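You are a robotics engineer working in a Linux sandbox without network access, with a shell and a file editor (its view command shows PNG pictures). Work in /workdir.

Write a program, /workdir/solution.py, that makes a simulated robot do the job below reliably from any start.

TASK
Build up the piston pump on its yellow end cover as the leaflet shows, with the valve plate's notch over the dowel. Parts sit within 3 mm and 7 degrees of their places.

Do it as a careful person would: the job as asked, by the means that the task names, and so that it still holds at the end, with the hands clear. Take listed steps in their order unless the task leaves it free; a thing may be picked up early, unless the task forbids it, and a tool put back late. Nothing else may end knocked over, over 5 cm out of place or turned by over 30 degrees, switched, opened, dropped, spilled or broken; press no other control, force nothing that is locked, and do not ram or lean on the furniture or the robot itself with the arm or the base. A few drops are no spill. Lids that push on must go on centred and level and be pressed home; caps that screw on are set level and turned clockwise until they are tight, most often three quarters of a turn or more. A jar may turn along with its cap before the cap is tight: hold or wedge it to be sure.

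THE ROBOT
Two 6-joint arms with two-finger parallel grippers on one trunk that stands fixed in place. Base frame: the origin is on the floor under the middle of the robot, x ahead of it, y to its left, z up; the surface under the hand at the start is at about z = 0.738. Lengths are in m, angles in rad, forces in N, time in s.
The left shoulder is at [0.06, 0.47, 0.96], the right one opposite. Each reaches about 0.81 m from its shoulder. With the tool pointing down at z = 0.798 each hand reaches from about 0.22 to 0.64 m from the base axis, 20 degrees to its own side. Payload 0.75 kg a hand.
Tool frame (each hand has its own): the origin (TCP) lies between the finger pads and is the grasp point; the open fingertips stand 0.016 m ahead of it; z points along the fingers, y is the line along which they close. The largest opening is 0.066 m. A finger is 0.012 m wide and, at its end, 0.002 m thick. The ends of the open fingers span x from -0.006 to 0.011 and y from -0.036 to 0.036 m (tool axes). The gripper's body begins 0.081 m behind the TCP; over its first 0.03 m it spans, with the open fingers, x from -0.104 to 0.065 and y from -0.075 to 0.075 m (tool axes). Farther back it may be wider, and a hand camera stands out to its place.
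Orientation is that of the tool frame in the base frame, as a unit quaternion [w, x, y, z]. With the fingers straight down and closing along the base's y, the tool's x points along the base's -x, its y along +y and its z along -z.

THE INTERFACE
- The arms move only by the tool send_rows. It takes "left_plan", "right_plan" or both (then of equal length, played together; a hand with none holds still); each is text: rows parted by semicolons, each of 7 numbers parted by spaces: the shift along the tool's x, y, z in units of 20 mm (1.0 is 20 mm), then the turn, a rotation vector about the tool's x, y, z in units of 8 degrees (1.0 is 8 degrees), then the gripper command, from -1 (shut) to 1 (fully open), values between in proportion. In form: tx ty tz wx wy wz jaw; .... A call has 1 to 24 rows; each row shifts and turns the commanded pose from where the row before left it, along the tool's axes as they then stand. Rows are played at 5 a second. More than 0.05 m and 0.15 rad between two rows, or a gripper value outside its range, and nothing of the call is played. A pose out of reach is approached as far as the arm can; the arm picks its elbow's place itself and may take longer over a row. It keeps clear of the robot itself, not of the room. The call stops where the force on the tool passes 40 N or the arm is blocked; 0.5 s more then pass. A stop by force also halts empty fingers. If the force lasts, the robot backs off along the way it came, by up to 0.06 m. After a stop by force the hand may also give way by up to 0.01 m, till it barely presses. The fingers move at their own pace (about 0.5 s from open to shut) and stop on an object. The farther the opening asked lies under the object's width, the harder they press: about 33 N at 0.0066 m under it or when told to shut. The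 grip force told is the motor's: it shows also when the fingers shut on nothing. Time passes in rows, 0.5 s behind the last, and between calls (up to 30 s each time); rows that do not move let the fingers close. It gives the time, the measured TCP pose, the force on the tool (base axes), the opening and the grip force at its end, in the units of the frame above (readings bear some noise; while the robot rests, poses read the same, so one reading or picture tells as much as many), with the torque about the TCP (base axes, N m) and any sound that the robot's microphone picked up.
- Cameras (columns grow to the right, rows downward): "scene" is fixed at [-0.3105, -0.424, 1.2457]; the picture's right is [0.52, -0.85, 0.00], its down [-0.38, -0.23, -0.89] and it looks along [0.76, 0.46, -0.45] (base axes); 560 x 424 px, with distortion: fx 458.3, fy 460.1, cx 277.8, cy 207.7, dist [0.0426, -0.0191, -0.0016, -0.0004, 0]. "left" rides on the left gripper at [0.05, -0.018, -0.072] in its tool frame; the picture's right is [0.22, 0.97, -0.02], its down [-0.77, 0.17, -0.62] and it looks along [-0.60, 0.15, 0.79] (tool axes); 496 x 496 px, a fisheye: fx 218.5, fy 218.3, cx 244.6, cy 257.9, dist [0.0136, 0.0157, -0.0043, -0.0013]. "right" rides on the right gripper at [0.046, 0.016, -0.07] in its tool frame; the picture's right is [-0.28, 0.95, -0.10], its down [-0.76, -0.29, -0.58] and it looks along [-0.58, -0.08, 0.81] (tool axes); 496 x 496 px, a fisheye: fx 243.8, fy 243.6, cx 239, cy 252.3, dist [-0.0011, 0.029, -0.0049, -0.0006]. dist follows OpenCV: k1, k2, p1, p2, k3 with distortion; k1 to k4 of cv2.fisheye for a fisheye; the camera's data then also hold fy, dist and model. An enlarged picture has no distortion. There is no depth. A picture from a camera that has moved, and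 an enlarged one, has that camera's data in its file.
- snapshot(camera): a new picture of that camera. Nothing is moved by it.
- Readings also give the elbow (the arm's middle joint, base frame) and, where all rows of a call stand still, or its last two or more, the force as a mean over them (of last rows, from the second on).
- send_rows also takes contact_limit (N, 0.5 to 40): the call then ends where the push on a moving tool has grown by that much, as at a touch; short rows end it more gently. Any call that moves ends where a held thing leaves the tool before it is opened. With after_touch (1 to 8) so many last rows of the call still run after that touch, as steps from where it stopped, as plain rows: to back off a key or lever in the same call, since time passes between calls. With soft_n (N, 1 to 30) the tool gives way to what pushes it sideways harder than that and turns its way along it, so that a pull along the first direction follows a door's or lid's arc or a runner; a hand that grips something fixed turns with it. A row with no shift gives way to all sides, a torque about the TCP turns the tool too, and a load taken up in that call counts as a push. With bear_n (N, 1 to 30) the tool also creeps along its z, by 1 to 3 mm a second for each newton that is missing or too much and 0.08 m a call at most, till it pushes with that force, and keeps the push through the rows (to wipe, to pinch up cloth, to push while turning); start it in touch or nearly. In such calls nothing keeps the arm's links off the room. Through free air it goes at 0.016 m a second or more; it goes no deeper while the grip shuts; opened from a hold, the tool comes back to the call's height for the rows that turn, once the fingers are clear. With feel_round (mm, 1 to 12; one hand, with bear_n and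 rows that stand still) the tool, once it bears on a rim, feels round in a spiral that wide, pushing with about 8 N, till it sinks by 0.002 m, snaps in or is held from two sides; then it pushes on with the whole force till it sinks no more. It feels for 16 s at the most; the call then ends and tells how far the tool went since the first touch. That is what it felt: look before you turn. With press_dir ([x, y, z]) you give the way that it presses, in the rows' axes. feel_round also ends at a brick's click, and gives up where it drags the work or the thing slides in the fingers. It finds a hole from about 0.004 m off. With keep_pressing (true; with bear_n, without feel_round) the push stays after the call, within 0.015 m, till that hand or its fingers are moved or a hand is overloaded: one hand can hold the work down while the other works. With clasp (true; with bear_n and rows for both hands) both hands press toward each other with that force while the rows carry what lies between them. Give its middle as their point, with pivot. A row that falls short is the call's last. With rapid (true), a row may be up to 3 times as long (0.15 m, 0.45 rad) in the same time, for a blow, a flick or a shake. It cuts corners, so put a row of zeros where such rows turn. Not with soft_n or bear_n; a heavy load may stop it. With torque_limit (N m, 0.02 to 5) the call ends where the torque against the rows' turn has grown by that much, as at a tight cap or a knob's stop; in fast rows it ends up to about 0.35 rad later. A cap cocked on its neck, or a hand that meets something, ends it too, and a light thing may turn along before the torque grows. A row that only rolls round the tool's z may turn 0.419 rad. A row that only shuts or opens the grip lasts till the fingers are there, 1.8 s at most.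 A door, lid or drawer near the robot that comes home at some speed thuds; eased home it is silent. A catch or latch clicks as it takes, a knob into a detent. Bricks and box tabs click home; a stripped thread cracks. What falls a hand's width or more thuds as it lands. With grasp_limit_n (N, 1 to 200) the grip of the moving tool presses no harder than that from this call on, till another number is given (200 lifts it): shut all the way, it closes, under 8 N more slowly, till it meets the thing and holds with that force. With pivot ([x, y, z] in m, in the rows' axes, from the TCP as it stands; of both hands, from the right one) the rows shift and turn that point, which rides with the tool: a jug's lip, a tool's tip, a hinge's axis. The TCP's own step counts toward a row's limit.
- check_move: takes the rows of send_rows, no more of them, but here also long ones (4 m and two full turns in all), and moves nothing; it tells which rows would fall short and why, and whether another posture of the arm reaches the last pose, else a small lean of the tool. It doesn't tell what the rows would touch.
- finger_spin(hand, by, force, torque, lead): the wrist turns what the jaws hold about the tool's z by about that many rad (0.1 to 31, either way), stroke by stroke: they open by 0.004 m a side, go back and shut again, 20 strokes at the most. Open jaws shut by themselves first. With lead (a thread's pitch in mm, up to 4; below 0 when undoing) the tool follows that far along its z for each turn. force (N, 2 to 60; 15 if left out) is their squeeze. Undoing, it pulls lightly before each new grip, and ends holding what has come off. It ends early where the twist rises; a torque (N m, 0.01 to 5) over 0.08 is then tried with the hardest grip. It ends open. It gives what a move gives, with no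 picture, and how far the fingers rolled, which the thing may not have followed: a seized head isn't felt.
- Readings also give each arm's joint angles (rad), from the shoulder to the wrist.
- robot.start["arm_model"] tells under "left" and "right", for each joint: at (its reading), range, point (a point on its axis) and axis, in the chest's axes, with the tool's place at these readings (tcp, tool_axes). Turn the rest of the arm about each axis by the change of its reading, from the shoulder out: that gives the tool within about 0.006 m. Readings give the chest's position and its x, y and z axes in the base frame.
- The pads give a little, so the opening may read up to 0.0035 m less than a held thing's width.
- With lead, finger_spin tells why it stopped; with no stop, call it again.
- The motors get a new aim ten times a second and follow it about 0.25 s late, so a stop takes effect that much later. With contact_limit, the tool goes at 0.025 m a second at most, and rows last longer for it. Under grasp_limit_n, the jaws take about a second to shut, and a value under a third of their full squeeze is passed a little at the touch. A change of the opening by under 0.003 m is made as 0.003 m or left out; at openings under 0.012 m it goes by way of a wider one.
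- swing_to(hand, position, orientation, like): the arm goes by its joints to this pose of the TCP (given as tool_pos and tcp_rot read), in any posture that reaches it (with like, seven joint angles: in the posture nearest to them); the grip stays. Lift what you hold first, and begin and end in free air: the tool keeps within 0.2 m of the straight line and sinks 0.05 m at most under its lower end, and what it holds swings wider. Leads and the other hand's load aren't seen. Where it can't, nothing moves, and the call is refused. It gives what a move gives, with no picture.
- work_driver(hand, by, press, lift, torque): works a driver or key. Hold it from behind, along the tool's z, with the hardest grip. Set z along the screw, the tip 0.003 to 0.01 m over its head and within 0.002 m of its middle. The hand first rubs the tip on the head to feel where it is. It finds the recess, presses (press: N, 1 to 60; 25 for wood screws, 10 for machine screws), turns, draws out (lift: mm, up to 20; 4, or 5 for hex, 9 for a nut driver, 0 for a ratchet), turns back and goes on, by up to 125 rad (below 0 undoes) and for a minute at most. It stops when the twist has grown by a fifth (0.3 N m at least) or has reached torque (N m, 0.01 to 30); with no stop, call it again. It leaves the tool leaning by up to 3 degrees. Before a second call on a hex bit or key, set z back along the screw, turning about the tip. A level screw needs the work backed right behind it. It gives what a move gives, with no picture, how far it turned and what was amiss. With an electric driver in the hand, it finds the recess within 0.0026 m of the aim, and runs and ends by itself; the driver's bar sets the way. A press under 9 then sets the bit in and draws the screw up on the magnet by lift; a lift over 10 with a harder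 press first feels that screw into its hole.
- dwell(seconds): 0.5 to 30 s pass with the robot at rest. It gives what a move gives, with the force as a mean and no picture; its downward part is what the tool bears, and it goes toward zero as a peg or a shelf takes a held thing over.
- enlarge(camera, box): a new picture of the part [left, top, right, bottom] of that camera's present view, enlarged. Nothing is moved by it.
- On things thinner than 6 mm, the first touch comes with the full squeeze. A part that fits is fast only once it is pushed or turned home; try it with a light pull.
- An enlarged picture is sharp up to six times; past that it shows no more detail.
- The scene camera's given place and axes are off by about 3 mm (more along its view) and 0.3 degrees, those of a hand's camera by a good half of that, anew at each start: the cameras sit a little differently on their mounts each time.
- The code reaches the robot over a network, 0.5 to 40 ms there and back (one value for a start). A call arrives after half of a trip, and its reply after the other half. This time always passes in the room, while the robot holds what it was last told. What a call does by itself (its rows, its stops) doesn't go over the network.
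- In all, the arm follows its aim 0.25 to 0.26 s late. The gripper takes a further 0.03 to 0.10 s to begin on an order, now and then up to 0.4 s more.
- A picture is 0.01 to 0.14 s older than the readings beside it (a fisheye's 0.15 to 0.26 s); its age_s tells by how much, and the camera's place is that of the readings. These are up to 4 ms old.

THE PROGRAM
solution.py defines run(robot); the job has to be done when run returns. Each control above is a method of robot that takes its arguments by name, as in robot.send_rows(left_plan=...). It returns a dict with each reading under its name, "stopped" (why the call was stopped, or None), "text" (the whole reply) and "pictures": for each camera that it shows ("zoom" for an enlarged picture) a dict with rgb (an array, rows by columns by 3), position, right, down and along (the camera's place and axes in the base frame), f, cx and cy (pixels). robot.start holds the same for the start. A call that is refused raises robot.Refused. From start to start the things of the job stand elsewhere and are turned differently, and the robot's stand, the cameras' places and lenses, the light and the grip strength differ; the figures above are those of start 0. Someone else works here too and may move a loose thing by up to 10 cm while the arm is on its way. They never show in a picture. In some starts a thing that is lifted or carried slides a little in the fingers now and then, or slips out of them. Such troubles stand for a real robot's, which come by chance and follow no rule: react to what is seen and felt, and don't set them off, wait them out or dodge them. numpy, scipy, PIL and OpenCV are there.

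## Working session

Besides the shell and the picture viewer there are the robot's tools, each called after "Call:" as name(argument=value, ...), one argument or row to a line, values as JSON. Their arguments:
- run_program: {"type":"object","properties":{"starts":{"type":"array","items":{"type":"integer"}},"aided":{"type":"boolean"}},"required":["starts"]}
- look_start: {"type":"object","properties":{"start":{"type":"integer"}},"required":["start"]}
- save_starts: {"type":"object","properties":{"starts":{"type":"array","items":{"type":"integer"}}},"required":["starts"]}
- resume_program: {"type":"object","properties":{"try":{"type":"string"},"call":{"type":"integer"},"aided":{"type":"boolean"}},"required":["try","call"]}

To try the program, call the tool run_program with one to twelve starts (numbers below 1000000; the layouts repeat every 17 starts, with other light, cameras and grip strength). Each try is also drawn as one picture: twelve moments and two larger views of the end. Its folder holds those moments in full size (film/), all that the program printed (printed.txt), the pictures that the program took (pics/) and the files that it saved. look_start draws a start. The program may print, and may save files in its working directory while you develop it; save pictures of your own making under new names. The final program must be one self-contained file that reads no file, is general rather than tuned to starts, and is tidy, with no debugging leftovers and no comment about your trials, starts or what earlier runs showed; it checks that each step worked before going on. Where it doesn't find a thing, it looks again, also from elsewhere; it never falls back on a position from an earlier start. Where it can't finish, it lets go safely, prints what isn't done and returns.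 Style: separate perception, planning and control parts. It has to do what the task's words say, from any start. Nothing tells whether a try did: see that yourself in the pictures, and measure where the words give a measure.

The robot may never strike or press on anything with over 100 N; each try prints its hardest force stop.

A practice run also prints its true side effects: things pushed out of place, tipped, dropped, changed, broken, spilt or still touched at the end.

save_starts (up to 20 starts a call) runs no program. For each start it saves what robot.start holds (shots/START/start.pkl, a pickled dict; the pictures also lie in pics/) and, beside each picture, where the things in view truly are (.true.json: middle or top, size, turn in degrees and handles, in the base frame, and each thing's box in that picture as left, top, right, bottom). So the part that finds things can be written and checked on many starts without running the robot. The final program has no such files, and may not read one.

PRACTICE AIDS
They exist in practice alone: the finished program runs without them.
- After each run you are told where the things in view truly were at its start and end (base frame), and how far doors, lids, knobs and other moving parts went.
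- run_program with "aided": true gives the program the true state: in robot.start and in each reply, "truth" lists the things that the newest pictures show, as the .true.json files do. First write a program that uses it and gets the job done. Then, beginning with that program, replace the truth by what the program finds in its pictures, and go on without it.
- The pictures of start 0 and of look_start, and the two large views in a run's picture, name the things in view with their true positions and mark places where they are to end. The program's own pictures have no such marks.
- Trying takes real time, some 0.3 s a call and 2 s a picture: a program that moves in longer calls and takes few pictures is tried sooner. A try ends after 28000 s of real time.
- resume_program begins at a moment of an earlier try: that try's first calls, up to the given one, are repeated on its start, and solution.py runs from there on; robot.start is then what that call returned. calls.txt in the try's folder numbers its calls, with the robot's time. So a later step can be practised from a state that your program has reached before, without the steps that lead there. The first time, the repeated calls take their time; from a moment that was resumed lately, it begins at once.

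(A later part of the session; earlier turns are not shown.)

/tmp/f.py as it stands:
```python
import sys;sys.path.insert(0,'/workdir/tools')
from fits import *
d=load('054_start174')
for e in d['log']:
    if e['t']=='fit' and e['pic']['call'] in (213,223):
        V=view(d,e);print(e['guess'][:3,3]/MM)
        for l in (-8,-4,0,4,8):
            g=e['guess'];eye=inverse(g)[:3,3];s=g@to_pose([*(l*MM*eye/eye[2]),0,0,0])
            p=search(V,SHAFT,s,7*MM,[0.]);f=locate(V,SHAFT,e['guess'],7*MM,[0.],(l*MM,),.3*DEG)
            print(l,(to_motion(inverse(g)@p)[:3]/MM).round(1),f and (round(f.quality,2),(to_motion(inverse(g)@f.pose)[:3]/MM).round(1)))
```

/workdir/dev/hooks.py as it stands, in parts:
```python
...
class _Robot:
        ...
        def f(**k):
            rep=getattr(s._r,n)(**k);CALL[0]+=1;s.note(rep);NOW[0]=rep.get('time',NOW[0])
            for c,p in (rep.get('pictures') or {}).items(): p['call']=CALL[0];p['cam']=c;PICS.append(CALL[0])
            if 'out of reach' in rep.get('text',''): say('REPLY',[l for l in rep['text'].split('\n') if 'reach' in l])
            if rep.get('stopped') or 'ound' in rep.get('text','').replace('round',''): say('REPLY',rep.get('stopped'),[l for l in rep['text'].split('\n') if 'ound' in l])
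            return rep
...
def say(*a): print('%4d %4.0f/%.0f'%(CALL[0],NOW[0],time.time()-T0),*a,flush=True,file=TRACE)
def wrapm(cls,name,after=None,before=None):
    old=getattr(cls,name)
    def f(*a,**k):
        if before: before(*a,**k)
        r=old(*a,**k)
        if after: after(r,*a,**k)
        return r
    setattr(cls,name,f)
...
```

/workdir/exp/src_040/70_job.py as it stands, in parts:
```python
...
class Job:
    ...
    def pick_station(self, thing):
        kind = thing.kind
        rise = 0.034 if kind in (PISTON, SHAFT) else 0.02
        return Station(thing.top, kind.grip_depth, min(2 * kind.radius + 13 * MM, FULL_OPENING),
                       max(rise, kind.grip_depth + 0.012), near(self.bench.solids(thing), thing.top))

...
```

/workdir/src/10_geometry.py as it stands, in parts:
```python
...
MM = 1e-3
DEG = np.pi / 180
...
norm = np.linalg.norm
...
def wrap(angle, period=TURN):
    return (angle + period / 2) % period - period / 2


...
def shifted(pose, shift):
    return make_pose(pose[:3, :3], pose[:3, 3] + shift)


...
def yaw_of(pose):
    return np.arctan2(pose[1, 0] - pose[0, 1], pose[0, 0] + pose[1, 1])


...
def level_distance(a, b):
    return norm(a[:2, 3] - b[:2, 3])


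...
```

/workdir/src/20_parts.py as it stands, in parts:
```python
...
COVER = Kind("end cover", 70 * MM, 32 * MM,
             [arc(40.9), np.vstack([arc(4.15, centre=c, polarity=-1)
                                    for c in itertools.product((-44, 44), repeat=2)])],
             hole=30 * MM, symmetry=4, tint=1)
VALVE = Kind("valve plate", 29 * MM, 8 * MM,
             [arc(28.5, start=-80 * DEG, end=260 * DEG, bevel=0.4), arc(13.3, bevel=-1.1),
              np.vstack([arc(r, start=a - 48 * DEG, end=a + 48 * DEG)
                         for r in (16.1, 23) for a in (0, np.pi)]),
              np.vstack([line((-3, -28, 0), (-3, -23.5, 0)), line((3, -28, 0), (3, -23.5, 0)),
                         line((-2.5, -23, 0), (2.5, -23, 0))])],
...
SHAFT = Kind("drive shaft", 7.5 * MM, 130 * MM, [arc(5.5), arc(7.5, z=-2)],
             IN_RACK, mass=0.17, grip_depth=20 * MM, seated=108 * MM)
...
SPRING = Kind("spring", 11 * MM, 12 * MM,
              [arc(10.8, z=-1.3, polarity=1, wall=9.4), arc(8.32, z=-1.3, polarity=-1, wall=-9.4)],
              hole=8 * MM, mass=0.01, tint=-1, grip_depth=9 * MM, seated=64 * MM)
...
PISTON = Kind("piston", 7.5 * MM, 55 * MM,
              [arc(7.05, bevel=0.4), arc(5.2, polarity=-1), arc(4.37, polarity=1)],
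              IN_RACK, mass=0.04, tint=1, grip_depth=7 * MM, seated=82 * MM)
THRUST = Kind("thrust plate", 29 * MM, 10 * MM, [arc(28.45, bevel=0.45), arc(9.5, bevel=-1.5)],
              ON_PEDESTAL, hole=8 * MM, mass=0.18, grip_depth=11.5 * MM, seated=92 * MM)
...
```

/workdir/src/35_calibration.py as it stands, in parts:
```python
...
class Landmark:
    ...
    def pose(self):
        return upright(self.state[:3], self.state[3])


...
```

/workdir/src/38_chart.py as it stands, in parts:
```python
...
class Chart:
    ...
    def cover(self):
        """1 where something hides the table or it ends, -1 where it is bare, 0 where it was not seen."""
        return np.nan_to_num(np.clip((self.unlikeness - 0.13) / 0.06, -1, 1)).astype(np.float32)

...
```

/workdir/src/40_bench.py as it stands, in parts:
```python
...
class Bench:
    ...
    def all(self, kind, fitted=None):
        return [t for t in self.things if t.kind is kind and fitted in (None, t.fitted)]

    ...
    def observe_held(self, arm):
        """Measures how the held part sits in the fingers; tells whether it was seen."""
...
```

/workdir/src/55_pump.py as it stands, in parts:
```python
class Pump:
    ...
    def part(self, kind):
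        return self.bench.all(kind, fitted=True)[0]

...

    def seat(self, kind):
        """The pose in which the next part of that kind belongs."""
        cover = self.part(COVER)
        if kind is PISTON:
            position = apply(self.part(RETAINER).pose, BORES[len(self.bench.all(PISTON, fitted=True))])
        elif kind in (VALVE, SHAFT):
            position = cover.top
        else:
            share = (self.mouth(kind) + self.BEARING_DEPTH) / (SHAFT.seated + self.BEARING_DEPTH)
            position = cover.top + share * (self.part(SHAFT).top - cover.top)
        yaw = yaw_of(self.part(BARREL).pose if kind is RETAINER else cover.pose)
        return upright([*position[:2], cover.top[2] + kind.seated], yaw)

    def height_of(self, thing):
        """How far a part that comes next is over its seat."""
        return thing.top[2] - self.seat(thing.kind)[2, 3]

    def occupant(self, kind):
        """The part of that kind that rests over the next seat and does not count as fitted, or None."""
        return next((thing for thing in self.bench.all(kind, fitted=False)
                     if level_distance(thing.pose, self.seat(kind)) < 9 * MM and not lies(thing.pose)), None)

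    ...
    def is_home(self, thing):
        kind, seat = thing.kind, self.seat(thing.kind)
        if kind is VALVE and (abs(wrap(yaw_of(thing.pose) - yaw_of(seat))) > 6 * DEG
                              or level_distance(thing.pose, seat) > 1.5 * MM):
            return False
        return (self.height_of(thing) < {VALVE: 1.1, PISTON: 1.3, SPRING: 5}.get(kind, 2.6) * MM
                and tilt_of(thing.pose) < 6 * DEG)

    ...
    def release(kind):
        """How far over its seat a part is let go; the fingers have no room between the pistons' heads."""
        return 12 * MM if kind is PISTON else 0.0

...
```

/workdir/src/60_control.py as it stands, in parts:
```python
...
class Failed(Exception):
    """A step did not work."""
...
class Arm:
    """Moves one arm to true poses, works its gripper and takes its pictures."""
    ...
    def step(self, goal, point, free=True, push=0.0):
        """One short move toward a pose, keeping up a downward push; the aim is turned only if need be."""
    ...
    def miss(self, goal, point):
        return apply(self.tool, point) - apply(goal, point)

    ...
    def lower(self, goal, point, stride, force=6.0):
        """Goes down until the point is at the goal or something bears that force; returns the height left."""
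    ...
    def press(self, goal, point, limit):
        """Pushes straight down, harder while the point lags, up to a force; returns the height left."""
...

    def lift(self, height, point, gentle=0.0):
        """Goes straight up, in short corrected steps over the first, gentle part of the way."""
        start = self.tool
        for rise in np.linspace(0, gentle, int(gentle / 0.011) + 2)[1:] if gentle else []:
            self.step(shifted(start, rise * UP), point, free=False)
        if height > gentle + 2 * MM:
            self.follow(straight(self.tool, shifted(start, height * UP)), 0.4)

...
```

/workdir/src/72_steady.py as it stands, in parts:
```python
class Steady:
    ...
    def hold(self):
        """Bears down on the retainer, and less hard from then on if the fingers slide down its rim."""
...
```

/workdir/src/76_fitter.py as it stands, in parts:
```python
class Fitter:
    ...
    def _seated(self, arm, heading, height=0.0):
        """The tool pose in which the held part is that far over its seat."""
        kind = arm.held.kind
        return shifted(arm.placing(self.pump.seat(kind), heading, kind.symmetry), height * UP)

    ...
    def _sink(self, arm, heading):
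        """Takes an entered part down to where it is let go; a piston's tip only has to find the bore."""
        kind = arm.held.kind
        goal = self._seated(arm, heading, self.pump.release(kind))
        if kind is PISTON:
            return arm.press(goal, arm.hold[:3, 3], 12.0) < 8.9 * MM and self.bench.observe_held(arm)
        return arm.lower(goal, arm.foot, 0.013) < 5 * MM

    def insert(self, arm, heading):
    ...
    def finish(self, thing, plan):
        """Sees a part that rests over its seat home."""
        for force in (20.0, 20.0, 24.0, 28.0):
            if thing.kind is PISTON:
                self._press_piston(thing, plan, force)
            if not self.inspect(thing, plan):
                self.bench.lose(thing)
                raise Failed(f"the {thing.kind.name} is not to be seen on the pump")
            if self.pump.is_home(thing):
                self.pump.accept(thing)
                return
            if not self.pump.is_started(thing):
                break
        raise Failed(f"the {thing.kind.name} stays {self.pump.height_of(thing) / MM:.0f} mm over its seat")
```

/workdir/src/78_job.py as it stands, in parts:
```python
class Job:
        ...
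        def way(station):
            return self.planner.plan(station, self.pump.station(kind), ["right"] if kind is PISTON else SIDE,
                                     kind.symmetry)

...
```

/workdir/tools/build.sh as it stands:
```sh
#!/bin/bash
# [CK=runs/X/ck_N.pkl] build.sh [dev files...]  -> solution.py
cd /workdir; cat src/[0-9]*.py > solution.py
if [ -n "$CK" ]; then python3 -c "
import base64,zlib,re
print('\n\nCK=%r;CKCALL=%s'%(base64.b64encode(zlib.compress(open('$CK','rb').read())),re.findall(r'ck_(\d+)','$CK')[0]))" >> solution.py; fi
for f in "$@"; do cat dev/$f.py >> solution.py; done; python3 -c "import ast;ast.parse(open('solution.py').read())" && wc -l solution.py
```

```bash
cd /workdir; for r in 175 184; do echo == $r; awk '/CHECKPOINT ck thrust/{f=1} f' runs/054_start$r/trace.txt | cut -c1-150 | grep -v "follow\|open" | tail -62; done; cat tools/t.sh
```

```text
== 175
1179 1309/3530   fit l retainer plate q0.95 [ 1.08  0.21 -0.12] [-0.15  0.2   2.9 ]
1179 1309/3530   ROTOR left True [ 0.23 -1.57 77.09] -129.0
1182 1320/3537     step [ 0.38  0.72 -1.41] [-0.03 -0.67 -0.15] f -2.9
1183 1322/3538     step [ 0.04  0.68 -2.23] [-0.14 -0.84 -0.32] f -3.0
1184 1324/3539 PICK thrust plate [312.43 349.06 776.51] left lean 33 head -71 -> -74 cost 0.91 real 3539 cpu 39
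1188 1329/3543   fit l thrust plate q1.00 [-0.32 -0.02 -1.25] [-0.02 -0.02  0.  ]
1188 1329/3543   rec thrust plate [312.3  349.12 775.57] 0.0 dz -0.3
1191 1331/3545   fit l thrust plate q1.00 [-0.34  0.1  -0.11] [ 0.04  0.01 -0.  ]
1191 1331/3545   rec thrust plate [312.04 349.22 775.55] 0.0 dz -0.1
1192 1332/3545     step [ 0.24  0.43 -0.26] [-0.02 -0.33 -0.76] f 2.2
1193 1333/3546     step [-0.01 -0.09 -0.01] [-0.06 -0.36 -0.8 ] f 1.9
1194 1334/3546     step [-0.36 -0.48 -0.33] [-0.17 -0.39 -0.66] f 1.7
1194 1334/3546   APPROACH [-0.36 -0.48  0.67]
1195 1335/3547     step [-0.89 -0.55 -0.05] [-0.25 -0.4  -0.52] f 2.1
1196 1337/3548     step [-0.77  1.29 -0.26] [-0.17 -0.18 -0.02] f 3.0
1197 1338/3549     step [-0.2   1.06  1.32] [-0.05 -0.1  -0.41] f 0.7
1198 1339/3549     step [-0.06  0.82  0.74] [ 0.03 -0.02 -0.42] f 2.9
1198 1339/3549   LOWER -1.1 f 1.7 -> 2.9
1201 1346/3556     bear l 4.0 778.2610484673731 [-0.32  0.45  1.61] 14.0
1202 1346/3557   fit l thrust plate q0.98 [ 0.43 -0.06  0.52] [ 0.43  0.4  -0.  ]
1202 1346/3557   HELD thrust plate True [-0.2  -0.54 -0.13] [ 0.45 -0.39 -0.33] tilt 6.7 M 0.33
1203 1348/3558     step [1.02 0.77 1.06] [ 0.31 -0.18  0.17] f -7.1
1204 1350/3559     step [ 0.65 -0.34  1.66] [ 0.18 -0.21 -0.02] f -6.6
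1205 1351/3561     step [-0.25 -0.92  2.03] [-0.03 -0.24 -0.06] f -6.0
1209 1357/3566   fit l thrust plate q0.99 [0.04 0.01 0.03] [ 0.12 -0.03  0.  ]
1209 1357/3566   HELD thrust plate True [ 0.06 -0.1   0.04] [ 0.02 -0.04 -0.02] tilt 0.4 M 0.10
1210 1357/3567   fit end cover None
1211 1357/3567   fit l drive shaft q0.92 [ 3.05 -0.67 -0.31] [0.02 0.35 0.  ]
1211 1357/3567   rec drive shaft [478.72 -11.57 888.27] -80.5 dz 0.0
1214 1360/3570   fit l thrust plate q1.00 [-0.03  0.04 -0.04] [-0.21  0.01 -0.  ]
1214 1360/3570   HELD thrust plate True [-0.07  0.19 -0.05] [-0.06  0.01  0.01] tilt 0.4 M 0.08
1215 1361/3571     step [-0.01 -0.79  0.49] [-0.33  0.18 -0.1 ] f -0.8
1216 1362/3572     step [-0.62 -0.43 -2.2 ] [-0.04  0.39 -0.31] f -0.5
1217 1363/3573     step [-1.34 -1.04 -0.6 ] [-0.31  0.34  0.06] f -2.1
1218 1364/3574     step [ 2.62 -2.82  3.73] [-0.58  0.19  0.36] f -2.1
1219 1365/3575     step [ 1.08 -1.41  0.67] [-0.84 -0.23  0.16] f -0.8
1220 1367/3576     step [ 0.36  0.3  -0.71] [-0.72 -0.48 -0.13] f -2.1
1221 1368/3577     step [1.16 0.29 1.98] [-0.46 -0.31 -0.17] f -1.8
1222 1369/3578     step [-0.31  1.13 -1.86] [-0.39 -0.42 -0.53] f -2.2
1222 1369/3578   APPROACH [-0.31  1.13  1.14]
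1223 1370/3579     step [-1.48 -0.21  1.14] [-0.27 -0.1  -0.48] f -1.5
1224 1371/3583     step [-0.49 -0.03 -0.86] [-0.06  0.71  0.03] f 0.8
1225 1372/3587     step [-0.49 -0.03  1.13] [-0.07  0.71  0.03] f 0.4
1226 1374/3594     step [-0.57  0.45  0.93] [-0.    0.75  0.1 ] f 0.5
1226 1374/3594   LOWER -0.9 f -2.2 -> 0.5
1226 1374/3594 ENTER True
1227 1376/3606     step [-0.08 -0.17  3.98] [-0.06  0.72  0.21] f 0.7
1228 1377/3612     step [ 0.86 -0.46  5.09] [ 0.08  0.86 -0.02] f 0.3
1229 1379/3621     step [ 0.88 -0.47  5.76] [0.06 0.85 0.02] f 0.3
1230 1380/3626     step [ 0.15 -0.31  5.39] [-0.15  0.67  0.06] f 0.0
1231 1382/3633     step [ 0.15 -0.31  4.69] [-0.15  0.67  0.06] f 0.4
1232 1383/3640     step [ 0.29 -0.22  4.07] [-0.13  0.56  0.06] f 0.0
1233 1384/3641     step [0.14 0.11 0.48] [-0.23  0.35 -0.05] f -0.2
1233 1384/3641   LOWER 0.8 f 0.5 -> -0.2
1233 1384/3641 INSERT thrust plate None
1240 1391/3646   fit l end cover q0.98 [-0.    0.11  0.09] [-0.05 -0.02 -0.03]
1240 1391/3646   rec end cover [478.33  -8.89 780.87] -80.5 dz 0.2
1241 1391/3646   fit l drive shaft q0.96 [ 0.31  0.14 -0.35] [-0.02  0.17 -0.  ]
1241 1391/3646   rec drive shaft [478.87 -11.76 888.19] -80.5 dz -0.2
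1242 1391/3647   fit l thrust plate q0.90 [ 0.22 -0.29 -1.43] [0.09 0.02 0.  ]
1242 1391/3647 SITS thrust plate [-0.26 -0.26 -1.42] 0.0
1244 1400/3652 END real 3652 cpu 40
== 184
1175 1230/3164 CHECKPOINT ck thrust plate
1177 1232/3165     step [ 1.82 -0.87  2.31] [0.5  0.29 0.31] f 2.7
1178 1233/3165     step [ 0.89 -0.37  0.79] [0.28 0.12 0.08] f 1.0
1180 1237/3181     bear l 2.0 853.3975430823832 [-1.05  0.1  -0.05] 5.6
1181 1238/3184     bear l 0.0 853.3975794655875 [ 0.03 -0.13  0.  ] 0.8
1183 1239/3187   fit l retainer plate q0.97 [1.04 0.14 0.61] [-0.01  0.76  1.34]
1183 1239/3187   ROTOR left True [ 0.71 -1.91 76.58] -135.7
1186 1250/3193     step [ 0.48  0.4  -1.95] [-0.01 -0.28 -0.57] f -4.1
1187 1252/3194     step [-2.8  -1.64 -0.4 ] [-0.11 -0.17 -0.33] f -3.3
1188 1253/3195 PICK thrust plate [364.57 270.57 776.43] left lean 39 head -68 -> -66 cost 0.77 real 3195 cpu 41
1192 1258/3198   fit l thrust plate q1.00 [-0.97  1.42 -0.49] [-0.01 -0.02  0.  ]
1192 1258/3198   rec thrust plate [363.6  271.9  776.25] -0.0 dz -0.2
1196 1261/3200   fit l thrust plate q1.00 [-0.06  0.11 -0.09] [-0.05 -0.09  0.  ]
1196 1261/3200   rec thrust plate [363.52 271.99 776.24] -0.0 dz -0.1
1197 1262/3201     step [ 2.35 -0.35  0.53] [-0.59 -0.36  0.12] f 1.2
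1198 1262/3201     step [-0.43  0.74 -1.22] [-0.12 -0.07 -0.21] f 2.5
1198 1262/3201   APPROACH [-0.43  0.74 -0.22]
1199 1264/3202     step [-2.59  0.5  -0.41] [-0.17 -0.24 -0.44] f 3.1
1200 1265/3203     step [-0.49 -0.98  0.65] [-0.56 -0.44 -0.2 ] f 3.6
1201 1266/3204     step [-0.36 -0.31  0.72] [-0.79 -0.45 -0.26] f 2.5
1201 1266/3204   LOWER 0.4 f 2.5 -> 2.5
1204 1274/3210     bear l 4.0 780.0494917944272 [-1.03  0.74  1.75] 10.2
1205 1274/3210   fit l thrust plate q1.00 [-0.44 -0.1   0.43] [ 0.26  0.23 -0.  ]
1205 1274/3210   HELD thrust plate True [-0.09 -0.33 -0.08] [ 0.22  0.45 -0.37] tilt 6.3 M 0.18
1206 1276/3212     step [-2.34 -0.31  2.11] [ 0.02 -0.12  0.34] f -7.2
1207 1277/3213     step [-0.2  -0.82  3.13] [-0.52 -0.32  0.45] f -6.6
1208 1278/3214     step [ 0.81 -0.73  3.87] [-0.39 -0.18  0.68] f -5.7
1212 1284/3219   fit l thrust plate q0.98 [ 0.01 -0.01  0.11] [ 0.32 -0.35  0.  ]
1212 1284/3219   HELD thrust plate True [ 0.34 -0.17  0.27] [ 0.08 -0.   -0.08] tilt 0.7 M 0.11
1213 1284/3220   fit end cover None
1214 1284/3220   fit l drive shaft q0.90 [ 4.35  0.39 -0.19] [-0.07  0.35 -0.  ]
1214 1284/3220   rec drive shaft [479.7  -48.49 888.7 ] -85.5 dz -0.2
1217 1287/3223   fit l thrust plate q1.00 [ 0.    0.03 -0.05] [-0.1   0.38 -0.  ]
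1217 1287/3223   HELD thrust plate True [-0.3  -0.04 -0.25] [-0.06 -0.02  0.02] tilt 0.2 M 0.04
1218 1288/3224     step [ 0.82 -0.5   1.76] [ 0.45  0.64 -0.55] f 1.0
1219 1289/3225     step [ 0.23 -0.27 -1.53] [ 0.42  0.64 -0.57] f 1.4
1220 1290/3226     step [ 0.23 -0.27  0.97] [ 0.42  0.64 -0.57] f 0.4
1221 1291/3226     step [-0.01 -0.04  0.13] [ 0.36  0.45 -0.57] f -0.2
1221 1291/3226   APPROACH [-0.01 -0.04  1.13]
1222 1292/3227     step [ 0.18 -0.03  0.86] [ 0.36  0.33 -0.65] f -0.4
1223 1293/3228     step [-0.02 -0.16  1.28] [ 0.26  0.17 -0.63] f 0.0
1224 1294/3229     step [-0.02 -0.24 -0.26] [ 0.23  0.04 -0.64] f -0.2
1224 1294/3229   LOWER -0.3 f -0.2 -> -0.2
1224 1294/3229 ENTER True
1225 1297/3236     step [-0.29  1.05 -1.63] [ 0.46  0.63 -0.67] f 1.0
1226 1298/3240     step [ 0.03  0.59 -0.88] [ 0.53  0.58 -0.76] f 2.0
1226 1298/3240   LOWER 0.1 f -0.2 -> 2.0
1226 1298/3240 INSERT thrust plate None
1232 1304/3247   fit l end cover q1.00 [ 0.34  0.06 -0.39] [-0.12 -0.14 -0.02]
1232 1304/3247   rec end cover [478.57 -44.85 781.2 ] -85.6 dz -0.2
1233 1304/3247   fit l drive shaft q0.94 [-0.04  0.35 -0.53] [-0.07  0.19 -0.  ]
1233 1304/3247   rec drive shaft [479.97 -48.23 888.6 ] -85.5 dz -0.4
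1234 1304/3248   fit l thrust plate q0.93 [-0.11  0.19 -0.8 ] [0.06 1.08 0.  ]
1234 1304/3248 SITS thrust plate [ 0.18  0.11 -0.81] 0.0
1236 1313/3253 END real 3253 cpu 41
#!/bin/bash
# t.sh PATTERN [run prefix] [width]
grep -hE "$1" /workdir/runs/${2:-$(ls /workdir/runs | tail -1 | cut -c1-3)*}/trace.txt | sed -E "s#^ *([0-9]+) +[0-9]+/[0-9]+#\1#" | sed 's/\(\.[0-9]\)[0-9]* /\1 /g; s/\(\.[0-9]\)[0-9]*\]/\1]/g; s/  */ /g; s/\[ /[/g; s/ \]/]/g' | cut -c1-${3:-130}
```

```bash
cd /workdir; python3 - <<'E'
from tools.sub import sub
sub('55_pump.py','''    def occupant(self, kind):''','''    def runout(self, pose):
        """The level way from the cover's axis to a pose."""
        return (pose[:3, 3] - self.part(COVER).top) * [1, 1, 0]

    def occupant(self, kind):''')
sub('55_pump.py','''        if kind is VALVE and (abs(wrap(yaw_of(thing.pose) - yaw_of(seat))) > 6 * DEG
                              or level_distance(thing.pose, seat) > 1.5 * MM):
            return False
        return (self.height_of(thing) < {VALVE: 1.1, PISTON: 1.3, SPRING: 5}.get(kind, 2.6) * MM
''','''        if kind is VALVE and abs(wrap(yaw_of(thing.pose) - yaw_of(self.seat(kind)))) > 6 * DEG:
            return False
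        return (self.height_of(thing) < {VALVE: 1.1, PISTON: 1.3, SPRING: 5}.get(kind, 2.6) * MM
                and norm(self.runout(thing.pose)) < {VALVE: 1.5, THRUST: 2.3}.get(kind, np.inf) * MM
''')
sub('55_pump.py','''        kind, seat = thing.kind, self.seat(thing.kind)
        if kind is VALVE''','''        kind = thing.kind
        if kind is VALVE''')
sub('60_control.py','''    def lift(self, height, point, gentle=0.0):''','''    def shove(self, goal, point):
        """Pushes sideways toward a pose, a little harder for as long as the point lags."""
        beyond = np.zeros(3)
        for _ in range(6):
            lag = -self.miss(goal, point) * [1, 1, 0]
            if norm(lag) < 0.9 * MM:
                break
            beyond += lag
            self.step(shifted(goal, beyond), point, free=False)

    def lift(self, height, point, gentle=0.0):''')
sub('76_fitter.py','''        """Takes an entered part down to where it is let go; a piston's tip only has to find the bore."""
        kind = arm.held.kind
        goal = self._seated(arm, heading, self.pump.release(kind))
        if kind is PISTON:
            return arm.press(goal, arm.hold[:3, 3], 12.0) < 8.9 * MM and self.bench.observe_held(arm)
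        return arm.lower(goal, arm.foot, 0.013) < 5 * MM
''','''        """Takes an entered part down to where it is let go.

        A piston's tip only has to find the bore. The thrust plate sets the leaning shaft upright on its way.
        """
        kind = arm.held.kind
        goal = self._seated(arm, heading, self.pump.release(kind))
        if kind is PISTON:
            return arm.press(goal, arm.hold[:3, 3], 12.0) < 8.9 * MM and self.bench.observe_held(arm)
        if kind is THRUST:
            goal = shifted(goal, -self.pump.runout(self.pump.seat(kind)))
        down = arm.lower(goal, arm.foot, 0.013) < 5 * MM
        if down and kind is THRUST:
            arm.shove(goal, arm.foot)
        return down
''')
sub('76_fitter.py','''        raise Failed(f"the {thing.kind.name} stays {self.pump.height_of(thing) / MM:.0f} mm over its seat")''','''        raise Failed(f"the {thing.kind.name} has not come to rest in its place")''')
E
cat >> dev/hooks.py <<'E'
wrapm(Arm,'shove',lambda r,a,g,p:say('  SHOVE',a._m/MM,'->',a.miss(g,p)/MM),lambda a,g,p:setattr(a,'_m',a.miss(g,p)))
wrapm(Fitter,'_sink',before=lambda f,a,h:say('SINK',a.held.kind.name,'from',f.pump.runout(f.pump.seat(a.held.kind))/MM))
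wrapm(Pump,'is_home',lambda r,p,t:t.kind is not PISTON and say('RUNOUT',t.kind.name,r,p.runout(t.pose)/MM,'%.2f'%(norm(p.runout(t.pose))/MM),'shaft',[p.runout(s.pose)/MM for s in p.bench.all(SHAFT,True)]))
E
cat src/90_run.py; ls runs/054_start184/ck_11*; CK=runs/054_start184/ck_1175.pkl tools/build.sh hooks resume
```

```text
def run(robot):
    job = Job(robot)
    try:
        job.assemble()
        print("The pump is built up.")
    except TROUBLES as trouble:
        print(f"Stopping, as {trouble}. Not fitted: {', '.join(kind.name for kind in job.pump.to_do())}.")
    for _ in range(3):
        try:
            job.withdraw()
            return
        except TROUBLES as trouble:
            print(f"The hands are not clear yet: {trouble}")
runs/054_start184/ck_1175.pkl
2858 solution.py
```

Call:
resume_program(
  try="054_start184",
  call=1175,
)

```text
start 184: the program ran to its end; ended at 1319 s after 66 calls; force stops 0; side effects: none; picture: runs/061_start184/film.png
truly, at the start (base frame, m): valve plate middle [0.354, 0.099, 0.772], turned 105.0 degrees; cylinder barrel middle [0.332, -0.113, 0.772], turned -101.0 degrees; barrel spring middle [0.415, 0.127, 0.765], turned 5.0 degrees; ball guide middle [0.591, 0.284, 0.758], turned 67.0 degrees; retainer plate middle [0.359, 0.186, 0.77], turned 82.0 degrees; drive shaft middle [0.486, -0.352, 0.819], turned -131.0 degrees; thrust plate middle [0.365, 0.275, 0.773], turned 46.0 degrees; pump piston middle [0.328, -0.242, 0.777], turned 97.0 degrees; pump piston middle [0.329, -0.334, 0.777], turned 79.0 degrees; pump piston middle [0.351, -0.287, 0.777], turned 5.0 degrees; pump piston middle [0.345, -0.422, 0.777], turned -77.0 degrees; pump piston middle [0.415, -0.178,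 0.777], turned -154.0 degrees; pump piston middle [0.537, -0.147, 0.777], turned 83.0 degrees; pump piston middle [0.562, -0.26, 0.777], turned -127.0 degrees; parts board middle [0.407, 0.184, 0.76], turned -93.0 degrees; pump end cover middle [0.482, -0.041, 0.769], turned -85.0 degrees
truly, at the end (base frame, m): valve plate middle [0.482, -0.041, 0.786], turned -85.0 degrees; cylinder barrel middle [0.483, -0.042, 0.812], turned -84.0 degrees; barrel spring middle [0.483, -0.042, 0.839], turned 21.0 degrees; ball guide middle [0.483, -0.042, 0.853], turned 64.0 degrees; retainer plate middle [0.483, -0.042, 0.856], turned 173.0 degrees; drive shaft middle [0.482, -0.042, 0.825], turned 128.0 degrees; thrust plate middle [0.483, -0.041, 0.869], turned 49.0 degrees; pump piston middle [0.466, -0.052, 0.836], turned 43.0 degrees; pump piston middle [0.464, -0.036, 0.836], turned -12.0 degrees; pump piston middle [0.48, -0.062, 0.836], turned 11.0 degrees; pump piston middle [0.502, -0.04, 0.836], turned -51.0 degrees; pump piston middle [0.496, -0.056, 0.836], turned -59.0 degrees; piston block middle [0.469, -0.287, 0.765], turned -97.0 degrees; parts board middle [0.407, 0.184, 0.76], turned -93.0 degrees; pump end cover middle [0.482, -0.041, 0.769], turned -85.0 degrees
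```

```bash
cd /workdir; r=$(ls runs | tail -1); awk '/ENTER/{f=1} f' runs/$r/trace.txt | cut -c1-150 | grep -v "follow" | tail -40
```

```text
1226 1297/3433 ENTER True
1226 1297/3433 SINK thrust plate from [ 1.49 -3.06  0.  ]
1227 1299/3442     step [ 0.7  -1.15  2.03] [ 0.19 -0.06 -0.7 ] f 0.8
1228 1301/3447     step [ 0.68 -0.94  0.17] [ 0.18 -0.23 -0.76] f -0.1
1229 1302/3448     step [ 0.92 -1.17  1.91] [ 0.2  -0.12 -0.72] f -0.4
1230 1303/3452     step [ 0.96 -1.61  1.61] [ 0.17 -0.   -0.76] f 2.5
1230 1303/3452   LOWER -0.2 f -0.4 -> 2.5
1231 1304/3459     step [ 1.54 -2.14 -0.31] [ 0.13  0.32 -0.11] f -2.6
1231 1304/3459   SHOVE [ 0.96 -1.61 -0.19] -> [ 0.59 -0.52 -0.31]
1231 1304/3459 INSERT thrust plate None
1232 1306/3463     open 66.0 -> 66.0
1234 1308/3465     open 66.0 -> 66.0
1237 1310/3467   fit l end cover q1.00 [ 0.46  0.11 -0.26] [-0.13 -0.15 -0.04]
1237 1310/3467   rec end cover [478.66 -44.96 781.26] -85.7 dz -0.1
1238 1310/3468   fit l drive shaft q0.94 [-2.4  -0.78  0.15] [-0.07  0.01 -0.  ]
1238 1310/3468   rec drive shaft [479.02 -45.3  888.81] -85.5 dz 0.1
1239 1310/3468   fit l thrust plate q0.88 [-0.48  0.42 -0.65] [-0.17  0.43  0.  ]
1239 1310/3468 SITS thrust plate [ 0.39  0.5  -0.66] 0.0
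1239 1310/3468 RUNOUT thrust plate True [0.75 0.16 0.  ] 0.77 shaft [array([ 0.36, -0.35,  0.  ])]
1239 1310/3468 RUNOUT thrust plate True [0.75 0.16 0.  ] 0.77 shaft [array([ 0.36, -0.35,  0.  ])]
1241 1319/3474 END real 3474 cpu 4
```

```bash
cd /workdir; cat > dev/x_stray.py <<'E'
_N=[0]
_shove=Arm.shove
def _sh(a,g,p):
    _N[0]+=1
    _shove(a,shifted(g,np.array([1.5,-3.0,0])*MM) if _N[0]==1 else g,p)
Arm.shove=_sh
E
CK=runs/054_start184/ck_1175.pkl tools/build.sh hooks resume x_stray
```

```text
2864 solution.py
```

Call:
resume_program(
  try="054_start184",
  call=1175,
)

```text
start 184: the program ran to its end; ended at 1327 s after 72 calls; force stops 0; side effects: none; picture: runs/062_start184/film.png
truly, at the start (base frame, m): valve plate middle [0.354, 0.099, 0.772], turned 105.0 degrees; cylinder barrel middle [0.332, -0.113, 0.772], turned -101.0 degrees; barrel spring middle [0.415, 0.127, 0.765], turned 5.0 degrees; ball guide middle [0.591, 0.284, 0.758], turned 67.0 degrees; retainer plate middle [0.359, 0.186, 0.77], turned 82.0 degrees; drive shaft middle [0.486, -0.352, 0.819], turned -131.0 degrees; thrust plate middle [0.365, 0.275, 0.773], turned 46.0 degrees; pump piston middle [0.328, -0.242, 0.777], turned 97.0 degrees; pump piston middle [0.329, -0.334, 0.777], turned 79.0 degrees; pump piston middle [0.351, -0.287, 0.777], turned 5.0 degrees; pump piston middle [0.345, -0.422, 0.777], turned -77.0 degrees; pump piston middle [0.415, -0.178, 0.777], turned -154.0 degrees; pump piston middle [0.537, -0.147, 0.777], turned 83.0 degrees; pump piston middle [0.562, -0.26, 0.777], turned -127.0 degrees; parts board middle [0.407, 0.184, 0.76], turned -93.0 degrees; pump end cover middle [0.482, -0.041, 0.769], turned -85.0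 degrees
truly, at the end (base frame, m): valve plate middle [0.482, -0.041, 0.786], turned -85.0 degrees; cylinder barrel middle [0.483, -0.042, 0.812], turned -84.0 degrees; ball guide middle [0.483, -0.042, 0.853], turned 64.0 degrees; retainer plate middle [0.483, -0.043, 0.856], turned 172.0 degrees; drive shaft middle [0.483, -0.042, 0.825], turned 131.0 degrees; thrust plate middle [0.483, -0.043, 0.869], turned 48.0 degrees; pump piston middle [0.466, -0.053, 0.836], turned 42.0 degrees; pump piston middle [0.465, -0.036, 0.836], turned -12.0 degrees; pump piston middle [0.481, -0.062, 0.836], turned 11.0 degrees; pump piston middle [0.494, -0.026, 0.836], turned 95.0 degrees; pump piston middle [0.502, -0.041, 0.836], turned -52.0 degrees; pump piston middle [0.477, -0.024, 0.836], turned -68.0 degrees; pump piston middle [0.496, -0.056, 0.836], turned -59.0 degrees; piston block middle [0.469, -0.287, 0.765], turned -97.0 degrees; parts board middle [0.407, 0.184, 0.76], turned -93.0 degrees; pump end cover middle [0.482, -0.041, 0.769], turned -85.0 degrees
```

```bash
cd /workdir; r=$(ls runs | tail -1); awk '/ENTER/{f=1} f' runs/$r/trace.txt | cut -c1-130 | grep -v "follow\|open\| fit " | tail -90; cat runs/$r/printed.txt
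```

```text
1229 1301/90 ENTER True
1229 1301/90 SINK thrust plate from [ 1.49 -3.89  0.  ]
1230 1303/101     step [ 1.07 -1.57  2.84] [ 0.3   0.72 -0.62] f 0.2
1231 1305/109     step [ 1.09 -1.47  1.34] [ 0.32  0.8  -0.53] f 0.3
1232 1306/116     step [ 1.09 -1.46  1.1 ] [ 0.32  0.81 -0.5 ] f 0.5
1233 1307/123     step [ 0.96 -1.43  1.17] [ 0.29  0.76 -0.52] f -0.5
1234 1308/131     step [ 0.96 -1.34  2.66] [ 0.29  0.75 -0.52] f -0.2
1235 1309/139     step [ 1.43 -1.61  3.22] [ 0.43  1.07 -0.59] f 3.0
1235 1309/139   LOWER -0.1 f -0.7 -> 3.0
1236 1310/145     step [ 0.44  0.84 -0.38] [ 0.18 -0.03  0.06] f -0.4
1236 1310/145   SHOVE [-0.07  1.39 -0.08] -> [ 0.51 -0.54 -0.38]
1236 1310/145 INSERT thrust plate None
1243 1317/154   rec end cover [478.82 -44.89 781.34] -85.6 dz -0.1
1244 1317/154   rec drive shaft [479.93 -46.83 888.75] -85.5 dz -0.1
1245 1317/155 SITS thrust plate [ 0.01  0.03 -0.66] 0.0
1245 1317/155 RUNOUT thrust plate True [ 1.12 -1.91  0.  ] 2.22 shaft [array([ 1.11, -1.94,  0.  ])]
1245 1317/155 RUNOUT thrust plate True [ 1.12 -1.91  0.  ] 2.22 shaft [array([ 1.11, -1.94,  0.  ])]
1247 1327/161 END real 161 cpu 3
```

```bash
cd /workdir; sed -i 's/1.5,-3.0,0/2.0,-4.8,0/' dev/x_stray.py; CK=runs/054_start184/ck_1175.pkl tools/build.sh hooks resume x_stray
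```

```text
2864 solution.py
```

Call:
resume_program(
  try="054_start184",
  call=1175,
)

```text
start 184: the program ran to its end; ended at 1329 s after 77 calls; force stops 0; side effects: none; picture: runs/063_start184/film.png
truly, at the start (base frame, m): valve plate middle [0.354, 0.099, 0.772], turned 105.0 degrees; cylinder barrel middle [0.332, -0.113, 0.772], turned -101.0 degrees; barrel spring middle [0.415, 0.127, 0.765], turned 5.0 degrees; ball guide middle [0.591, 0.284, 0.758], turned 67.0 degrees; retainer plate middle [0.359, 0.186, 0.77], turned 82.0 degrees; drive shaft middle [0.486, -0.352, 0.819], turned -131.0 degrees; thrust plate middle [0.365, 0.275, 0.773], turned 46.0 degrees; pump piston middle [0.328, -0.242, 0.777], turned 97.0 degrees; pump piston middle [0.329, -0.334, 0.777], turned 79.0 degrees; pump piston middle [0.351, -0.287, 0.777], turned 5.0 degrees; pump piston middle [0.345, -0.422, 0.777], turned -77.0 degrees; pump piston middle [0.415, -0.178, 0.777], turned -154.0 degrees; pump piston middle [0.537, -0.147, 0.777], turned 83.0 degrees; pump piston middle [0.562, -0.26, 0.777], turned -127.0 degrees; parts board middle [0.407, 0.184, 0.76], turned -93.0 degrees; pump end cover middle [0.482, -0.041, 0.769], turned -85.0 degrees
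truly, at the end (base frame, m): valve plate middle [0.483, -0.042, 0.786], turned -86.0 degrees; cylinder barrel middle [0.484, -0.044, 0.812], turned -84.0 degrees; ball guide middle [0.484, -0.044, 0.853], turned 65.0 degrees; retainer plate middle [0.485, -0.044, 0.856], turned 173.0 degrees; drive shaft middle [0.484, -0.044, 0.825], turned 130.0 degrees; thrust plate middle [0.485, -0.045, 0.869], turned 49.0 degrees; pump piston middle [0.467, -0.054, 0.836], turned 42.0 degrees; pump piston middle [0.466, -0.037, 0.836], turned -12.0 degrees; pump piston middle [0.482, -0.063, 0.836], turned 11.0 degrees; pump piston middle [0.495, -0.027, 0.836], turned 95.0 degrees; pump piston middle [0.503, -0.042, 0.836], turned -52.0 degrees; pump piston middle [0.478, -0.025, 0.836], turned -68.0 degrees; pump piston middle [0.498, -0.058, 0.836], turned -60.0 degrees; piston block middle [0.469, -0.287, 0.765], turned -97.0 degrees; parts board middle [0.407, 0.184, 0.76], turned -93.0 degrees; pump end cover middle [0.483, -0.042, 0.769], turned -85.0 degrees
```

```bash
cd /workdir; r=$(ls runs | tail -1); awk '/ENTER/{f=1} f' runs/$r/trace.txt | cut -c1-130 | grep -v "follow\|open\| fit " | tail -90; cat runs/$r/printed.txt
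```

```text
1228 1299/88 ENTER True
1228 1299/88 SINK thrust plate from [ 1.69 -3.74  0.  ]
1229 1302/101     step [ 0.27 -2.53  1.37] [0.23 0.15 0.  ] f -0.3
1230 1303/108     step [ 0.45 -2.26  0.07] [0.22 0.07 0.01] f 1.1
1231 1304/109     step [ 0.45 -2.26  2.8 ] [0.22 0.07 0.01] f 0.7
1232 1306/111     step [ 0.36 -2.56  3.59] [0.19 0.1  0.02] f 1.0
1233 1307/113     step [ 0.05 -2.08  1.54] [ 0.16 -0.07  0.08] f -0.6
1234 1308/120     step [-0.41 -1.44  1.28] [ 0.05 -0.47  0.23] f -1.9
1235 1309/124     step [ 0.32 -2.25  3.16] [ 0.18 -0.09  0.08] f -1.0
1236 1310/130     step [ 1.36 -3.57  4.02] [ 0.23  0.44 -0.1 ] f 2.8
1236 1310/130   LOWER 0.7 f 0.7 -> 2.8
1237 1311/138     step [ 1.23 -0.37  0.89] [-0.24 -1.26  0.03] f 2.4
1238 1312/145     step [ 1.56 -0.2   0.74] [ 0.05 -0.15 -0.27] f -3.4
1238 1312/145   SHOVE [-0.64  1.23  0.72] -> [0.34 0.16 0.74]
1238 1312/145 INSERT thrust plate None
1243 1317/186   rec end cover [479.74 -45.83 781.1 ] -85.7 dz 0.1
1244 1317/187   rec drive shaft [481.64 -49.09 888.67] -85.5 dz -0.3
1245 1317/187 SITS thrust plate [-0.19  0.17 -0.69] 0.0
1245 1317/187 RUNOUT thrust plate False [ 1.71 -3.09  0.  ] 3.54 shaft [array([ 1.9 , -3.26,  0.  ])]
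1248 1319/189   rec end cover [479.67 -46.08 781.17] -85.7 dz 0.2
1249 1319/190   rec drive shaft [481.7  -49.22 888.58] -85.5 dz -0.4
1250 1319/190 SITS thrust plate [-1.94  1.17  1.55] -0.0
1250 1319/190 RUNOUT thrust plate True [ 0.09 -1.96  0.  ] 1.97 shaft [array([ 2.03, -3.13,  0.  ])]
1252 1329/196 END real 196 cpu 3
```

```bash
cd /workdir; python3 - <<'E'
from tools.sub import sub
sub('55_pump.py','''    def runout(self, pose):
        """The level way from the cover's axis to a pose."""
        return (pose[:3, 3] - self.part(COVER).top) * [1, 1, 0]

''','')
sub('55_pump.py','''    def seat(self, kind):''','''    def runout(self):
        """The level way from the cover's axis to the top of the leaning shaft."""
        return (self.part(SHAFT).top - self.part(COVER).top) * [1, 1, 0]

    def seat(self, kind):''')
sub('55_pump.py','''cover.top + share * (self.part(SHAFT).top - cover.top)''','''cover.top + share * self.runout()''')
sub('55_pump.py','''        kind = thing.kind
        if kind is VALVE and abs(wrap(yaw_of(thing.pose) - yaw_of(self.seat(kind)))) > 6 * DEG:
            return False
        return (self.height_of(thing) < {VALVE: 1.1, PISTON: 1.3, SPRING: 5}.get(kind, 2.6) * MM
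                and norm(self.runout(thing.pose)) < {VALVE: 1.5, THRUST: 2.3}.get(kind, np.inf) * MM
''','''        kind, seat = thing.kind, self.seat(thing.kind)
        if kind is VALVE and (abs(wrap(yaw_of(thing.pose) - yaw_of(seat))) > 6 * DEG
                              or level_distance(thing.pose, seat) > 1.5 * MM):
            return False
        if kind is THRUST and norm(self.runout()) > 2.3 * MM:
            return False
        return (self.height_of(thing) < {VALVE: 1.1, PISTON: 1.3, SPRING: 5}.get(kind, 2.6) * MM
''')
sub('76_fitter.py','''-self.pump.runout(self.pump.seat(kind)))''','''-self.pump.runout())''')
s=open('dev/hooks.py').read()
s=s[:s.index("wrapm(Fitter,'_sink'")]+'''wrapm(Fitter,'_sink',before=lambda f,a,h:a.held.kind is THRUST and say('SINK from',f.pump.runout()/MM))
wrapm(Pump,'is_home',lambda r,p,t:t.kind not in (PISTON,VALVE,SHAFT) and say('RUNOUT',t.kind.name,r,(t.top-p.part(COVER).top)[:2]/MM,'shaft',p.runout()[:2]/MM,'%.2f'%(norm(p.runout())/MM)))
'''
open('dev/hooks.py','w').write(s)
E
CK=runs/054_start184/ck_1175.pkl tools/build.sh hooks resume x_stray
```

```text
2866 solution.py
```

Call:
resume_program(
  try="054_start184",
  call=1175,
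)

```text
start 184: the program ran to its end; ended at 1380 s after 125 calls; force stops 0; side effects: none; picture: runs/064_start184/film.png
truly, at the start (base frame, m): valve plate middle [0.354, 0.099, 0.772], turned 105.0 degrees; cylinder barrel middle [0.332, -0.113, 0.772], turned -101.0 degrees; barrel spring middle [0.415, 0.127, 0.765], turned 5.0 degrees; ball guide middle [0.591, 0.284, 0.758], turned 67.0 degrees; retainer plate middle [0.359, 0.186, 0.77], turned 82.0 degrees; drive shaft middle [0.486, -0.352, 0.819], turned -131.0 degrees; thrust plate middle [0.365, 0.275, 0.773], turned 46.0 degrees; pump piston middle [0.328, -0.242, 0.777], turned 97.0 degrees; pump piston middle [0.329, -0.334, 0.777], turned 79.0 degrees; pump piston middle [0.351, -0.287, 0.777], turned 5.0 degrees; pump piston middle [0.345, -0.422, 0.777], turned -77.0 degrees; pump piston middle [0.415, -0.178, 0.777], turned -154.0 degrees; pump piston middle [0.537, -0.147, 0.777], turned 83.0 degrees; pump piston middle [0.562, -0.26, 0.777], turned -127.0 degrees; parts board middle [0.407, 0.184, 0.76], turned -93.0 degrees; pump end cover middle [0.482, -0.041, 0.769], turned -85.0 degrees
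truly, at the end (base frame, m): valve plate middle [0.483, -0.042, 0.786], turned -85.0 degrees; cylinder barrel middle [0.483, -0.044, 0.812], turned -83.0 degrees; ball guide middle [0.483, -0.044, 0.853], turned 65.0 degrees; retainer plate middle [0.483, -0.044, 0.856], turned 174.0 degrees; drive shaft middle [0.483, -0.043, 0.825], turned 135.0 degrees; thrust plate middle [0.483, -0.043, 0.869], turned 51.0 degrees; pump piston middle [0.467, -0.054, 0.836], turned 43.0 degrees; pump piston middle [0.465, -0.037, 0.836], turned -12.0 degrees; pump piston middle [0.481, -0.063, 0.836], turned 12.0 degrees; pump piston middle [0.493, -0.027, 0.836], turned 96.0 degrees; pump piston middle [0.502, -0.041, 0.836], turned -50.0 degrees; pump piston middle [0.477, -0.025, 0.836], turned -67.0 degrees; pump piston middle [0.497, -0.057, 0.836], turned -59.0 degrees; piston block middle [0.469, -0.287, 0.765], turned -97.0 degrees; parts board middle [0.406, 0.185, 0.76], turned -93.0 degrees; pump end cover middle [0.483, -0.043, 0.769], turned -85.0 degrees
Trying again: the thrust plate has not come to rest in its place
```

```bash
cd /workdir; r=$(ls runs | tail -1); awk '/ENTER/{f=1} f' runs/$r/trace.txt | cut -c1-130 | grep -v "follow\|open\| fit " | tail -90; cat runs/$r/printed.txt
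```

```text
1224 1295/78 ENTER True
1224 1295/78 SINK from [ 1.24 -3.81  0.  ]
1225 1297/86     step [-0.27 -1.09  0.52] [-0.25  0.77 -0.  ] f 0.4
1226 1298/97     step [ 0.27 -0.62 -1.18] [-0.29  0.49 -0.13] f 0.6
1226 1298/97   LOWER 0.5 f 0.9 -> 0.6
1227 1300/107     step [ 0.75  2.39 -0.17] [-0.23 -0.67 -0.23] f 3.0
1228 1301/113     step [ 2.3   1.14 -0.41] [ 0.06 -0.34 -0.38] f -2.3
1229 1302/117     step [ 3.79  0.04 -0.42] [ 0.05 -0.36 -0.38] f -4.5
1230 1303/125     step [ 4.41 -0.02 -0.22] [ 0.15 -0.21 -0.47] f -3.9
1230 1303/125   SHOVE [-1.73  4.18  0.54] -> [ 0.63 -0.06 -0.22]
1230 1303/125 INSERT thrust plate None
1237 1310/135   rec end cover [479.75 -46.12 781.03] -85.6 dz 0.1
1238 1310/135   rec drive shaft [481.53 -49.28 888.69] -85.5 dz -0.2
1239 1310/136 SITS thrust plate [-0.46  0.82 -0.55] 0.0
1239 1310/136 RUNOUT thrust plate False [ 1.31 -2.34] shaft [ 1.77 -3.16] 3.63
1242 1312/137   rec end cover [479.54 -46.37 781.16] -85.6 dz 0.3
1243 1312/138   rec drive shaft [481.59 -49.42 888.6 ] -85.5 dz -0.4
1244 1312/138 SITS thrust plate [-0.46  0.97 -0.72] 0.0
1244 1312/138 RUNOUT thrust plate False [ 1.58 -2.08] shaft [ 2.05 -3.04] 3.67
1244 1312/138 TROUBLE the thrust plate has not come to rest in its place
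1244 1312/138 RECOVER
1244 1312/138 CHECKPOINT rk thrust plate
1250 1326/147   rec end cover [479.62 -46.08 781.18] -85.6 dz 0.1
1250 1326/147 CHECKPOINT ck thrust plate
1250 1326/147 RUNOUT thrust plate False [ 1.5  -2.37] shaft [ 1.97 -3.33] 3.87
1250 1326/147 PICK thrust plate [481.12 -48.45 872.44] right lean 33 head 10 -> 10 cost 0.66 real 147 cpu 3
1253 1329/150   ODD thrust plate [480.63 -48.13 872.81] tilt 1.0
1256 1331/152   ODD thrust plate [480.54 -48.25 874.07] tilt 2.1
1257 1332/153     step [-0.31 -0.56 -0.37] [0.12 0.31 0.17] f 0.7
1258 1333/153     step [-0.15 -0.18  0.2 ] [0.05 0.09 0.11] f 0.2
1259 1334/154     step [-0.3   0.18  0.76] [-0.01 -0.05  0.02] f -0.3
1260 1335/154     step [ 0.52 -0.2   1.13] [-0.05 -0.09  0.03] f -0.3
1261 1336/155     step [0.5  0.15 0.55] [-0.05 -0.13 -0.04] f 0.0
1261 1336/155   APPROACH [0.5  0.15 0.55]
1262 1338/156     step [0.7  0.25 1.  ] [0.42 0.57 0.18] f 2.7
1263 1339/157     step [0.59 0.25 0.6 ] [0.43 0.52 0.01] f 2.1
1264 1340/157     step [ 0.41 -0.14 -0.13] [ 0.29  0.38 -0.02] f 0.9
1264 1340/157   LOWER -0.4 f 0.0 -> 0.9
1267 1345/181     step [-1.53 -0.07 -3.03] [ 0.19 -0.03  0.21] f -5.1
1268 1347/194     step [-1.94 -0.66 -2.96] [ 0.65  0.01 -0.2 ] f -6.5
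1269 1349/202     step [-3.07 -2.51 -4.31] [ 0.32 -0.35 -0.29] f -5.7
1274 1354/207   HELD thrust plate True [1.37 1.3  0.9 ] [-0.1   0.55  0.51] tilt 1.8 M 0.11
1276 1354/208   rec drive shaft [478.77 -48.54 888.91] -85.5 dz 0.2
1279 1357/211   HELD thrust plate True [ 0.52 -0.36  0.32] [ 0.1   0.04 -0.06] tilt 1.0 M 0.10
1280 1358/212     step [0.29 1.09 3.53] [ 0.67 -0.42  0.5 ] f -2.3
1281 1359/213     step [-0.04 -0.71 -0.64] [ 0.86 -0.24  0.3 ] f -0.8
1282 1360/213     step [ 0.73 -0.4   0.87] [ 0.89 -0.08  0.54] f 0.1
1283 1361/214     step [-0.12  0.8  -0.27] [ 0.68 -0.03  0.79] f 0.5
1283 1361/214   APPROACH [-0.12  0.8   0.73]
1284 1362/216     step [-0.53  0.42  0.02] [ 0.43 -0.3   0.64] f -0.3
1285 1363/219     step [-0.26  0.48  1.15] [ 0.33 -0.35  0.43] f -1.2
1286 1364/224     step [-0.27  0.56  1.85] [ 0.34 -0.35  0.43] f 0.1
1287 1366/227     step [ 0.12 -0.02 -0.42] [ 0.04 -0.07  0.05] f 0.7
1287 1366/227   LOWER -2.2 f 0.5 -> 0.7
1287 1366/227 ENTER True
1287 1366/227 SINK from [-0.86 -2.45  0.  ]
1288 1368/235     step [ 0.26 -0.67 -0.19] [0.06 0.16 0.11] f 1.5
1289 1369/241     step [ 0.02 -0.8   1.78] [0.   0.15 0.06] f 1.0
1290 1370/246     step [-0.27 -0.8   1.  ] [0.01 0.16 0.1 ] f 0.6
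1291 1371/250     step [-0.03 -0.5   0.03] [-0.44 -0.31 -0.01] f -1.1
1291 1371/250   LOWER -0.3 f 0.7 -> -1.1
1291 1371/250   SHOVE [-0.03 -0.5  -0.27] -> [-0.03 -0.5  -0.27]
1291 1371/250 INSERT thrust plate None
1297 1377/257   rec end cover [479.56 -46.36 781.25] -85.6 dz 0.2
1298 1377/258   rec drive shaft [479.66 -47.16 888.71] -85.5 dz -0.2
1299 1377/258 SITS thrust plate [-0.17  0.61 -0.18] -0.0
1299 1377/258 RUNOUT thrust plate True [-0.07 -0.2 ] shaft [ 0.09 -0.81] 0.81
1299 1377/258 RUNOUT thrust plate True [-0.07 -0.2 ] shaft [ 0.09 -0.81] 0.81
1300 1380/260 END real 260 cpu 4
Trying again: the thrust plate has not come to rest in its place
```

```bash
cd /workdir; python3 - <<'E'
from tools.sub import sub
sub('60_control.py','''            beyond += lag
''','''            beyond += 0.7 * lag
''')
E
tools/build.sh; python3 tools/lint.py; cp solution.py solution_065_final.py; tools/build.sh hooks; df -h /workdir | tail -1
```

```text
2747 solution.py
undefined top self
unused ['run']
unknown attrs {'heappush', 'from_matrix', 'Refused', 'as_matrix', 'from_quat', 'as_quat', 'cache', 'heappop'}
long []
2839 solution.py
/dev/vda        252G   12G   70G  15% /
```

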